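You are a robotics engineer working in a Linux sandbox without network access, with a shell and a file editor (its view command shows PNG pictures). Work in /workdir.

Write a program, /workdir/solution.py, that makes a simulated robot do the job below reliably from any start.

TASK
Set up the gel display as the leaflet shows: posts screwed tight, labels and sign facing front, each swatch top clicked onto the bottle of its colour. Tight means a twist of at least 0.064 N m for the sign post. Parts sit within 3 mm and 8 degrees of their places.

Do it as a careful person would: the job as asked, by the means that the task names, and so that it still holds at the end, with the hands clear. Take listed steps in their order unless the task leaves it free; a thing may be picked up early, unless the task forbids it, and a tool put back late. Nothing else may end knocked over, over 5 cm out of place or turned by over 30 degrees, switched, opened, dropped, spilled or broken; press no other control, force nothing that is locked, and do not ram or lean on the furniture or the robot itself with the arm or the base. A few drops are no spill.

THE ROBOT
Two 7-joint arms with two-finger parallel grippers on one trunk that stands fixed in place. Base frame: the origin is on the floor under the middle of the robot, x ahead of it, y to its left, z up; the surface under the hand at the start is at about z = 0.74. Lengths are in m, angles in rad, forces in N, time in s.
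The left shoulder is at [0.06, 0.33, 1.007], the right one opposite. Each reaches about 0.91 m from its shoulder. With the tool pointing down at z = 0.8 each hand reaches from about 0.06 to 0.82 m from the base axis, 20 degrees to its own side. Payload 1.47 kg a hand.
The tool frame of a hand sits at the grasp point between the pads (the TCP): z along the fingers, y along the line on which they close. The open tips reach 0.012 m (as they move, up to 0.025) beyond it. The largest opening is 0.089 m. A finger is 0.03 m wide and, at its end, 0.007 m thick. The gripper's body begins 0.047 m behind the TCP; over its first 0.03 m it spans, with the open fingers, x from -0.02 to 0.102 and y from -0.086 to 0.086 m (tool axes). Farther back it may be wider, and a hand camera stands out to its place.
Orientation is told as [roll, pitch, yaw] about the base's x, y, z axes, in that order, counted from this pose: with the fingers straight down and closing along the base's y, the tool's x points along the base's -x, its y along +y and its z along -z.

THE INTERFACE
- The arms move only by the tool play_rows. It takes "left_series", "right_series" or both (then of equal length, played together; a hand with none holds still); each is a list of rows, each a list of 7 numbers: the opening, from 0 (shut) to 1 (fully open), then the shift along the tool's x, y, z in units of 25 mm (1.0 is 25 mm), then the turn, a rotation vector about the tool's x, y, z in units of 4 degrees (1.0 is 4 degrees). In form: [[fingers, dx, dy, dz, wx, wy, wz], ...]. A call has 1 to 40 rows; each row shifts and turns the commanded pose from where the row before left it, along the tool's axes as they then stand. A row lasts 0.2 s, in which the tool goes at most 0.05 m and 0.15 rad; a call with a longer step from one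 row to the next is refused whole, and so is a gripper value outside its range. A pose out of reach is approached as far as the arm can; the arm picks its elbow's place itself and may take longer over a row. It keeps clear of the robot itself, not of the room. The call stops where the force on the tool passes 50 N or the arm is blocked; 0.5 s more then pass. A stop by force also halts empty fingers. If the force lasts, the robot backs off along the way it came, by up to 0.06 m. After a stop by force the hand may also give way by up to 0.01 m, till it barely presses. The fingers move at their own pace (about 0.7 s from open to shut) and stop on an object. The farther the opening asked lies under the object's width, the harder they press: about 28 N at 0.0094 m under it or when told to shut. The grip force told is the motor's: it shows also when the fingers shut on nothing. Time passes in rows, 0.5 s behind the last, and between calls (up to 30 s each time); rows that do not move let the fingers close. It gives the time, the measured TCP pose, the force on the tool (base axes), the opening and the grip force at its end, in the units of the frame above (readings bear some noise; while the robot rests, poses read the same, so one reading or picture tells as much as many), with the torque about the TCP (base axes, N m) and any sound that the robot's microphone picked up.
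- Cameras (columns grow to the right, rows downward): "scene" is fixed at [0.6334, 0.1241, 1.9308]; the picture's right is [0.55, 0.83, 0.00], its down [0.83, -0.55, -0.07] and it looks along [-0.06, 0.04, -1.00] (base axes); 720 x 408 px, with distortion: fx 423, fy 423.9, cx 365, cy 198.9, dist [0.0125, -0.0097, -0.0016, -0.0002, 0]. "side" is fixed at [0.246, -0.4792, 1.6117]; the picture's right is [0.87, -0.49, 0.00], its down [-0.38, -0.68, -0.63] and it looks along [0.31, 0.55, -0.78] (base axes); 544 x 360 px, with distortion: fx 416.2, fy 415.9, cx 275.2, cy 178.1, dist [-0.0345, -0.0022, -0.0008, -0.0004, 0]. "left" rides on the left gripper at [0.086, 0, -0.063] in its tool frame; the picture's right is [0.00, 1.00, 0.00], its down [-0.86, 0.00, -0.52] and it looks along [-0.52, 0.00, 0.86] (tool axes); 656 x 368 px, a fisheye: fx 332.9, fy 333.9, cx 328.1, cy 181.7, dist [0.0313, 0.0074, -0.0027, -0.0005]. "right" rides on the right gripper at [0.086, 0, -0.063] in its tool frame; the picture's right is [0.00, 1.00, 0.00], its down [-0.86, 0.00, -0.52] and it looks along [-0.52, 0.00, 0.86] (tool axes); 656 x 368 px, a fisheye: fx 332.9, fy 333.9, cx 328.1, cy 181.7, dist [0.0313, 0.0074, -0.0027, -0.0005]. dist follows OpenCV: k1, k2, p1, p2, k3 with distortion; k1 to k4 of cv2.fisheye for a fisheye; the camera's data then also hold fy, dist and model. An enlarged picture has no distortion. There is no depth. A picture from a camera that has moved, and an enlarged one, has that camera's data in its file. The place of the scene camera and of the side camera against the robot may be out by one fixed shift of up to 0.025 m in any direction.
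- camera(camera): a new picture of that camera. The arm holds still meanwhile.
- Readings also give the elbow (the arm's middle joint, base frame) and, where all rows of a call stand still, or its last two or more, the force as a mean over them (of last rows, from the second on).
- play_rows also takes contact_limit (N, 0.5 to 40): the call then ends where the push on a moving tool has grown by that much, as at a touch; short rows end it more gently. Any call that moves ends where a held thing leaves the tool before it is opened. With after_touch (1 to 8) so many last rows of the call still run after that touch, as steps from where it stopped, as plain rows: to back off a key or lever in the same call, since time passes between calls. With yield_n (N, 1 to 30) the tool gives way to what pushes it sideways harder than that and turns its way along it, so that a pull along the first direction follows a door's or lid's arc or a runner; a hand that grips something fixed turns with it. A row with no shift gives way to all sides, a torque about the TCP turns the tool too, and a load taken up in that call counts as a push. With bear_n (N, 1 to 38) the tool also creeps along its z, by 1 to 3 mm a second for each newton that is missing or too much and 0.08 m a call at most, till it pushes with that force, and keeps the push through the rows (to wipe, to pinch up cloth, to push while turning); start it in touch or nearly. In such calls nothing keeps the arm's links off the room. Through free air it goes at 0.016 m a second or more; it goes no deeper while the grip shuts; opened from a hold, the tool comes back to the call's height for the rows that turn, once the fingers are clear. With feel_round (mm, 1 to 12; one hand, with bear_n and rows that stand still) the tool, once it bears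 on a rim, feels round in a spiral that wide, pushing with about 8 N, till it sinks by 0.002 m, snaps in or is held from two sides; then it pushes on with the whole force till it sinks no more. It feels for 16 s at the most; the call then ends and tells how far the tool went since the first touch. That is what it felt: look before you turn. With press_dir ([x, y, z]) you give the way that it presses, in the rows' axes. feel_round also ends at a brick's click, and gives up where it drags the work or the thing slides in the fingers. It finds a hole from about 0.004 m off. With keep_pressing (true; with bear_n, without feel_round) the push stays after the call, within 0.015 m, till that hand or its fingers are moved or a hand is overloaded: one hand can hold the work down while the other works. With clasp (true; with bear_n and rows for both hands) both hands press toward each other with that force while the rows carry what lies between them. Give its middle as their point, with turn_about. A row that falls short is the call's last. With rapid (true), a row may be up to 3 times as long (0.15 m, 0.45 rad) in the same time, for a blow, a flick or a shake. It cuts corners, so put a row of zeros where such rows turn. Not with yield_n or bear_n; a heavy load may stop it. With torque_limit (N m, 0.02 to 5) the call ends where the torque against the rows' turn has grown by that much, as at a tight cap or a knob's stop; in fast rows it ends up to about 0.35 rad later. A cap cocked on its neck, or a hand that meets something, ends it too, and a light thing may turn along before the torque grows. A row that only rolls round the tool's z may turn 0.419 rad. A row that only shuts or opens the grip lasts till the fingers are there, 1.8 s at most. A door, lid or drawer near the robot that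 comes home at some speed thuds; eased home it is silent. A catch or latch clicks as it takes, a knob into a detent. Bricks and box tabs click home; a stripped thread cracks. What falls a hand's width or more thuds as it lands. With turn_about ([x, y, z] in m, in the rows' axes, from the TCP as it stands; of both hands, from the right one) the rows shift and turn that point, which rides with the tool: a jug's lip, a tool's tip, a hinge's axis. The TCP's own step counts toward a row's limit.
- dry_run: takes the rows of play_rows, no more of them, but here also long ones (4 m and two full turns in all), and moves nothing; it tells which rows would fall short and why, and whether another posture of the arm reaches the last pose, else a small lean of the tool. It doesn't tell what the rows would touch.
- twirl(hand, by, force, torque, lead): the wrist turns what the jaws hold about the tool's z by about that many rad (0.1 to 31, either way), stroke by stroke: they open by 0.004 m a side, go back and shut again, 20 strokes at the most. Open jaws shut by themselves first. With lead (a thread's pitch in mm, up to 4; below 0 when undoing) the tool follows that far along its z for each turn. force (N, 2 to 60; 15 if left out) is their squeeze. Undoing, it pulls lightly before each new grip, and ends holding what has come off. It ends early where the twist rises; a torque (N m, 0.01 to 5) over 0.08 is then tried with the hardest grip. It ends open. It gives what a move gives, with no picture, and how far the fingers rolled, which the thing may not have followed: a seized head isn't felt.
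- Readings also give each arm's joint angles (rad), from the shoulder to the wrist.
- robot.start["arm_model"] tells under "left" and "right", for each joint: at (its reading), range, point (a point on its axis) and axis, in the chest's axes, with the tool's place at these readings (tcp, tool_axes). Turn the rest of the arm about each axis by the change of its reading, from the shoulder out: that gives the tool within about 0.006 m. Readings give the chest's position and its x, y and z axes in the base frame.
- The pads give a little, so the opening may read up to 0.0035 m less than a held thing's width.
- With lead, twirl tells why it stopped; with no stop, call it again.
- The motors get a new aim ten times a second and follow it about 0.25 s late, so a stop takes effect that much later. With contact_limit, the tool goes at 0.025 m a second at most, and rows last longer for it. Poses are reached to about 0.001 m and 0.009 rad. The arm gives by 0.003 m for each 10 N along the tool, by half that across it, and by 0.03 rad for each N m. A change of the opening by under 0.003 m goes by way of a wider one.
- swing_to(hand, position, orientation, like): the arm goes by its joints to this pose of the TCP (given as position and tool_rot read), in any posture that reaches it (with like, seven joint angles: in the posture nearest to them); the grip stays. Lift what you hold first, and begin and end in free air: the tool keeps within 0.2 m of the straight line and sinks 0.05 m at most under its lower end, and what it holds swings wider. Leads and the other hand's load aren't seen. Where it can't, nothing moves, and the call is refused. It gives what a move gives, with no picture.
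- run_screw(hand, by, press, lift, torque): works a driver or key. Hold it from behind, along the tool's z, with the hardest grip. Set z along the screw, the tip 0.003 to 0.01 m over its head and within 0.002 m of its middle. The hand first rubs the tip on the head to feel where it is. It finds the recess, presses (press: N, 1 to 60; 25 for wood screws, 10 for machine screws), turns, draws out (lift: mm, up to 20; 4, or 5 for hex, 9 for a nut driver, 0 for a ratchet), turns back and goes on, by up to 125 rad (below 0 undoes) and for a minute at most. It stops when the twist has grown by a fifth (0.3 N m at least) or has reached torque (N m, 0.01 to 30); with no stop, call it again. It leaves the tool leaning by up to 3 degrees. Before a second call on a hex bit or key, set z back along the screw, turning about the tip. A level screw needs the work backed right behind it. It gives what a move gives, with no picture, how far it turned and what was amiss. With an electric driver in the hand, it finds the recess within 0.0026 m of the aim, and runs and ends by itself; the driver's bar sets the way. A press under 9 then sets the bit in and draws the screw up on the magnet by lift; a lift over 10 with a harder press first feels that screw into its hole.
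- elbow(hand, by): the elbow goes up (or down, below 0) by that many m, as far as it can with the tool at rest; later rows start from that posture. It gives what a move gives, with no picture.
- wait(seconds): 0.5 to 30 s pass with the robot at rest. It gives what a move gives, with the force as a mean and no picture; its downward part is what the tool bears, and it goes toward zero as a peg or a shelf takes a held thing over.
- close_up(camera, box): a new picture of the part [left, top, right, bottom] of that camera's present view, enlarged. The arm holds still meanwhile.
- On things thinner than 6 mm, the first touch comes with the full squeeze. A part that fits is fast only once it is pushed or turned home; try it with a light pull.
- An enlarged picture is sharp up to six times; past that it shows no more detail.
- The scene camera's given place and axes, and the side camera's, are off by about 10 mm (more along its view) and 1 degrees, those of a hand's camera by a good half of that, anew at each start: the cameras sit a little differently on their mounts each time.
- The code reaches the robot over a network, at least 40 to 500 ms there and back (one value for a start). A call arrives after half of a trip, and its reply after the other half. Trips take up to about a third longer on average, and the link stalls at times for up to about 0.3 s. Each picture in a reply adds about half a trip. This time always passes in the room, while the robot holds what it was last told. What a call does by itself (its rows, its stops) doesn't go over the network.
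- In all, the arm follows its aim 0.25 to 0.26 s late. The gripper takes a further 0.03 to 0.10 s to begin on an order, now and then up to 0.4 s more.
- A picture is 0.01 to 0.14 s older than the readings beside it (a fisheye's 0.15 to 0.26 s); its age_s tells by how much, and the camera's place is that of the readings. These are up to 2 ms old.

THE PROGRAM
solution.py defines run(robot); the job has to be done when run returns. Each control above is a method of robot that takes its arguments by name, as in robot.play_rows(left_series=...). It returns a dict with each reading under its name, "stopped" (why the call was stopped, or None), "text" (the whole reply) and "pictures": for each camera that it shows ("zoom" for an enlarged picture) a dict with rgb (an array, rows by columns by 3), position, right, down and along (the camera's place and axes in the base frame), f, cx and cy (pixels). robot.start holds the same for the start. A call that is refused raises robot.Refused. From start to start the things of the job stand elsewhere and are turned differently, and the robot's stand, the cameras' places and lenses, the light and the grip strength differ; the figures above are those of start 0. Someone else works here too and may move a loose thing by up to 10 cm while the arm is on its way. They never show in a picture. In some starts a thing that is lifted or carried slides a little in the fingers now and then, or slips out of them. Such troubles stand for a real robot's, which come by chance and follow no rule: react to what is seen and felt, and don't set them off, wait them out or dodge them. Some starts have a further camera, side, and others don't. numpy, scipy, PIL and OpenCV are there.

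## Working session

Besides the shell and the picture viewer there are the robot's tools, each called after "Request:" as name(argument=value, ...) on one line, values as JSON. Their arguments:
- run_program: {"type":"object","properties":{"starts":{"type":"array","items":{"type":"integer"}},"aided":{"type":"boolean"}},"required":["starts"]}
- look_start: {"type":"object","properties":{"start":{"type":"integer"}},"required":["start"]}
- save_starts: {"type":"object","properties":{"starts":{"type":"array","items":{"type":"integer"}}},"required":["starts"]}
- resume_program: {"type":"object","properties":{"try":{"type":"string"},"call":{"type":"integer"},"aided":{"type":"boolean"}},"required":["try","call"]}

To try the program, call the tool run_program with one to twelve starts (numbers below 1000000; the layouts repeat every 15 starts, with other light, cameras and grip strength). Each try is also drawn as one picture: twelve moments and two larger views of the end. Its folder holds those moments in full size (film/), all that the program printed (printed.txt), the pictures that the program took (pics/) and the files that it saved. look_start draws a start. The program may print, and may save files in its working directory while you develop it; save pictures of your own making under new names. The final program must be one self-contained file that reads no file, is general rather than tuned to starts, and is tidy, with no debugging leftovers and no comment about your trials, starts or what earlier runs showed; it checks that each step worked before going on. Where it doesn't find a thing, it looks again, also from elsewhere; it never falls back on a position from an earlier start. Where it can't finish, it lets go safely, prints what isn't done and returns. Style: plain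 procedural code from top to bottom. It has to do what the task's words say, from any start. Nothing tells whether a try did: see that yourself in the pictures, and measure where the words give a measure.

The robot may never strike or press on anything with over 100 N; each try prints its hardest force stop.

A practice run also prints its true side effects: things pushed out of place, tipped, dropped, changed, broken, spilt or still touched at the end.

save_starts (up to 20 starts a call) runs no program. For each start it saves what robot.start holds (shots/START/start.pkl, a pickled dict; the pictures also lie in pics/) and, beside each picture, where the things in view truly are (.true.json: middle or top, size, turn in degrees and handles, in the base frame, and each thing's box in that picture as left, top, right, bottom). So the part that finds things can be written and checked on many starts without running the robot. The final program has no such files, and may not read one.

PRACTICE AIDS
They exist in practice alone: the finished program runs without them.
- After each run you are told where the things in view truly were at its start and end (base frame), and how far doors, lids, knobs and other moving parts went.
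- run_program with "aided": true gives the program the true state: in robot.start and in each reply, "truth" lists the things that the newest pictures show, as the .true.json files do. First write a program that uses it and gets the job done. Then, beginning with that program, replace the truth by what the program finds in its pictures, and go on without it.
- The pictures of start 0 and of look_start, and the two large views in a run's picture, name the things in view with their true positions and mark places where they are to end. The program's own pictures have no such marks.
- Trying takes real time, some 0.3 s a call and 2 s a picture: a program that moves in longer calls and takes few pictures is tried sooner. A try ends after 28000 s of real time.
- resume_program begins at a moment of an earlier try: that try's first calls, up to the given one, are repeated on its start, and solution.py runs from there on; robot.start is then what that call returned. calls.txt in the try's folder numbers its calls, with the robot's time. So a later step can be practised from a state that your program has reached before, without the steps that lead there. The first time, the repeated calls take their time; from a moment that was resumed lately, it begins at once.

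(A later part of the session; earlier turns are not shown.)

View /tmp/end3.png

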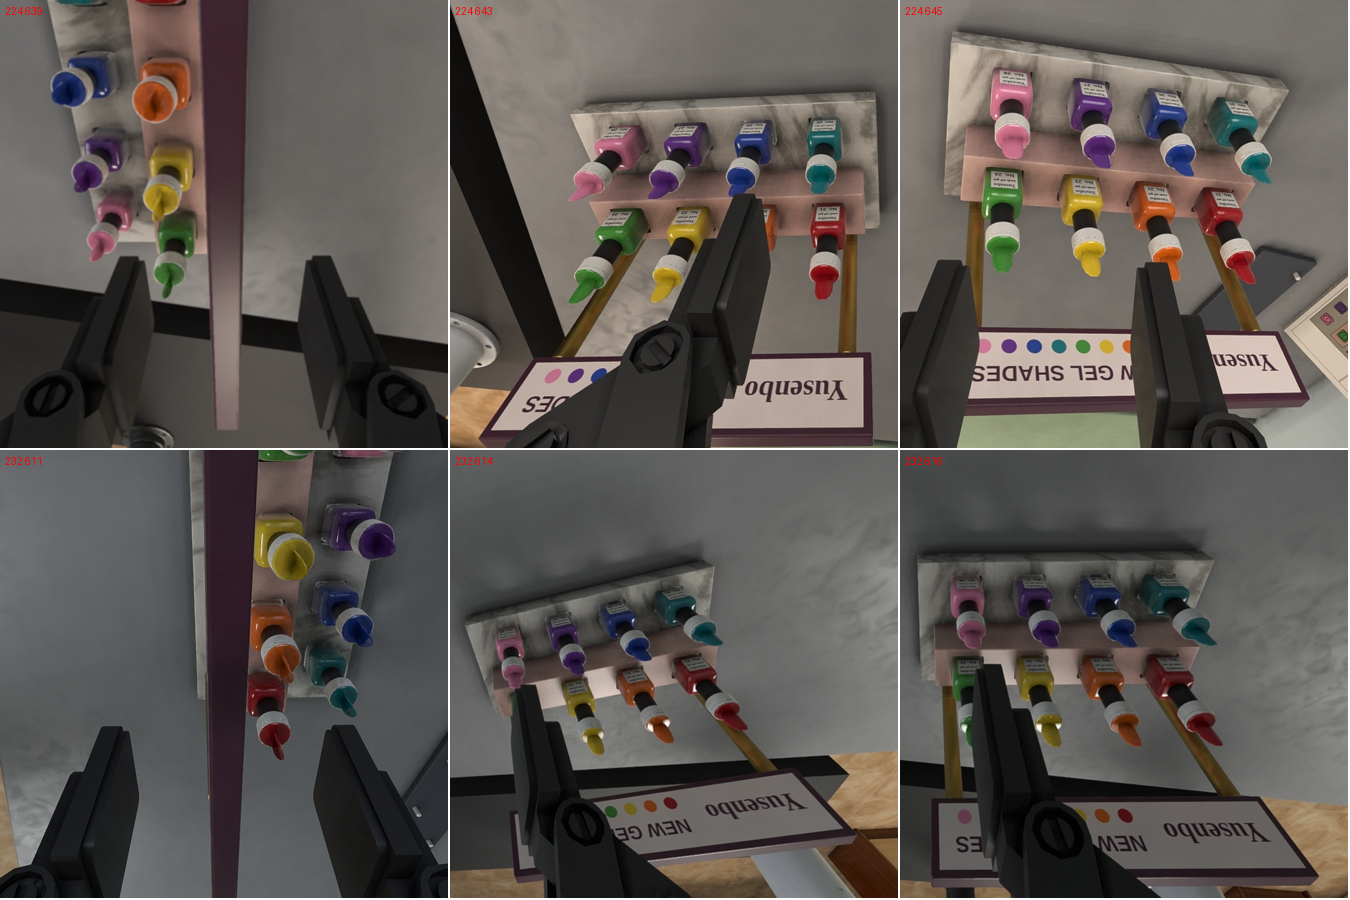

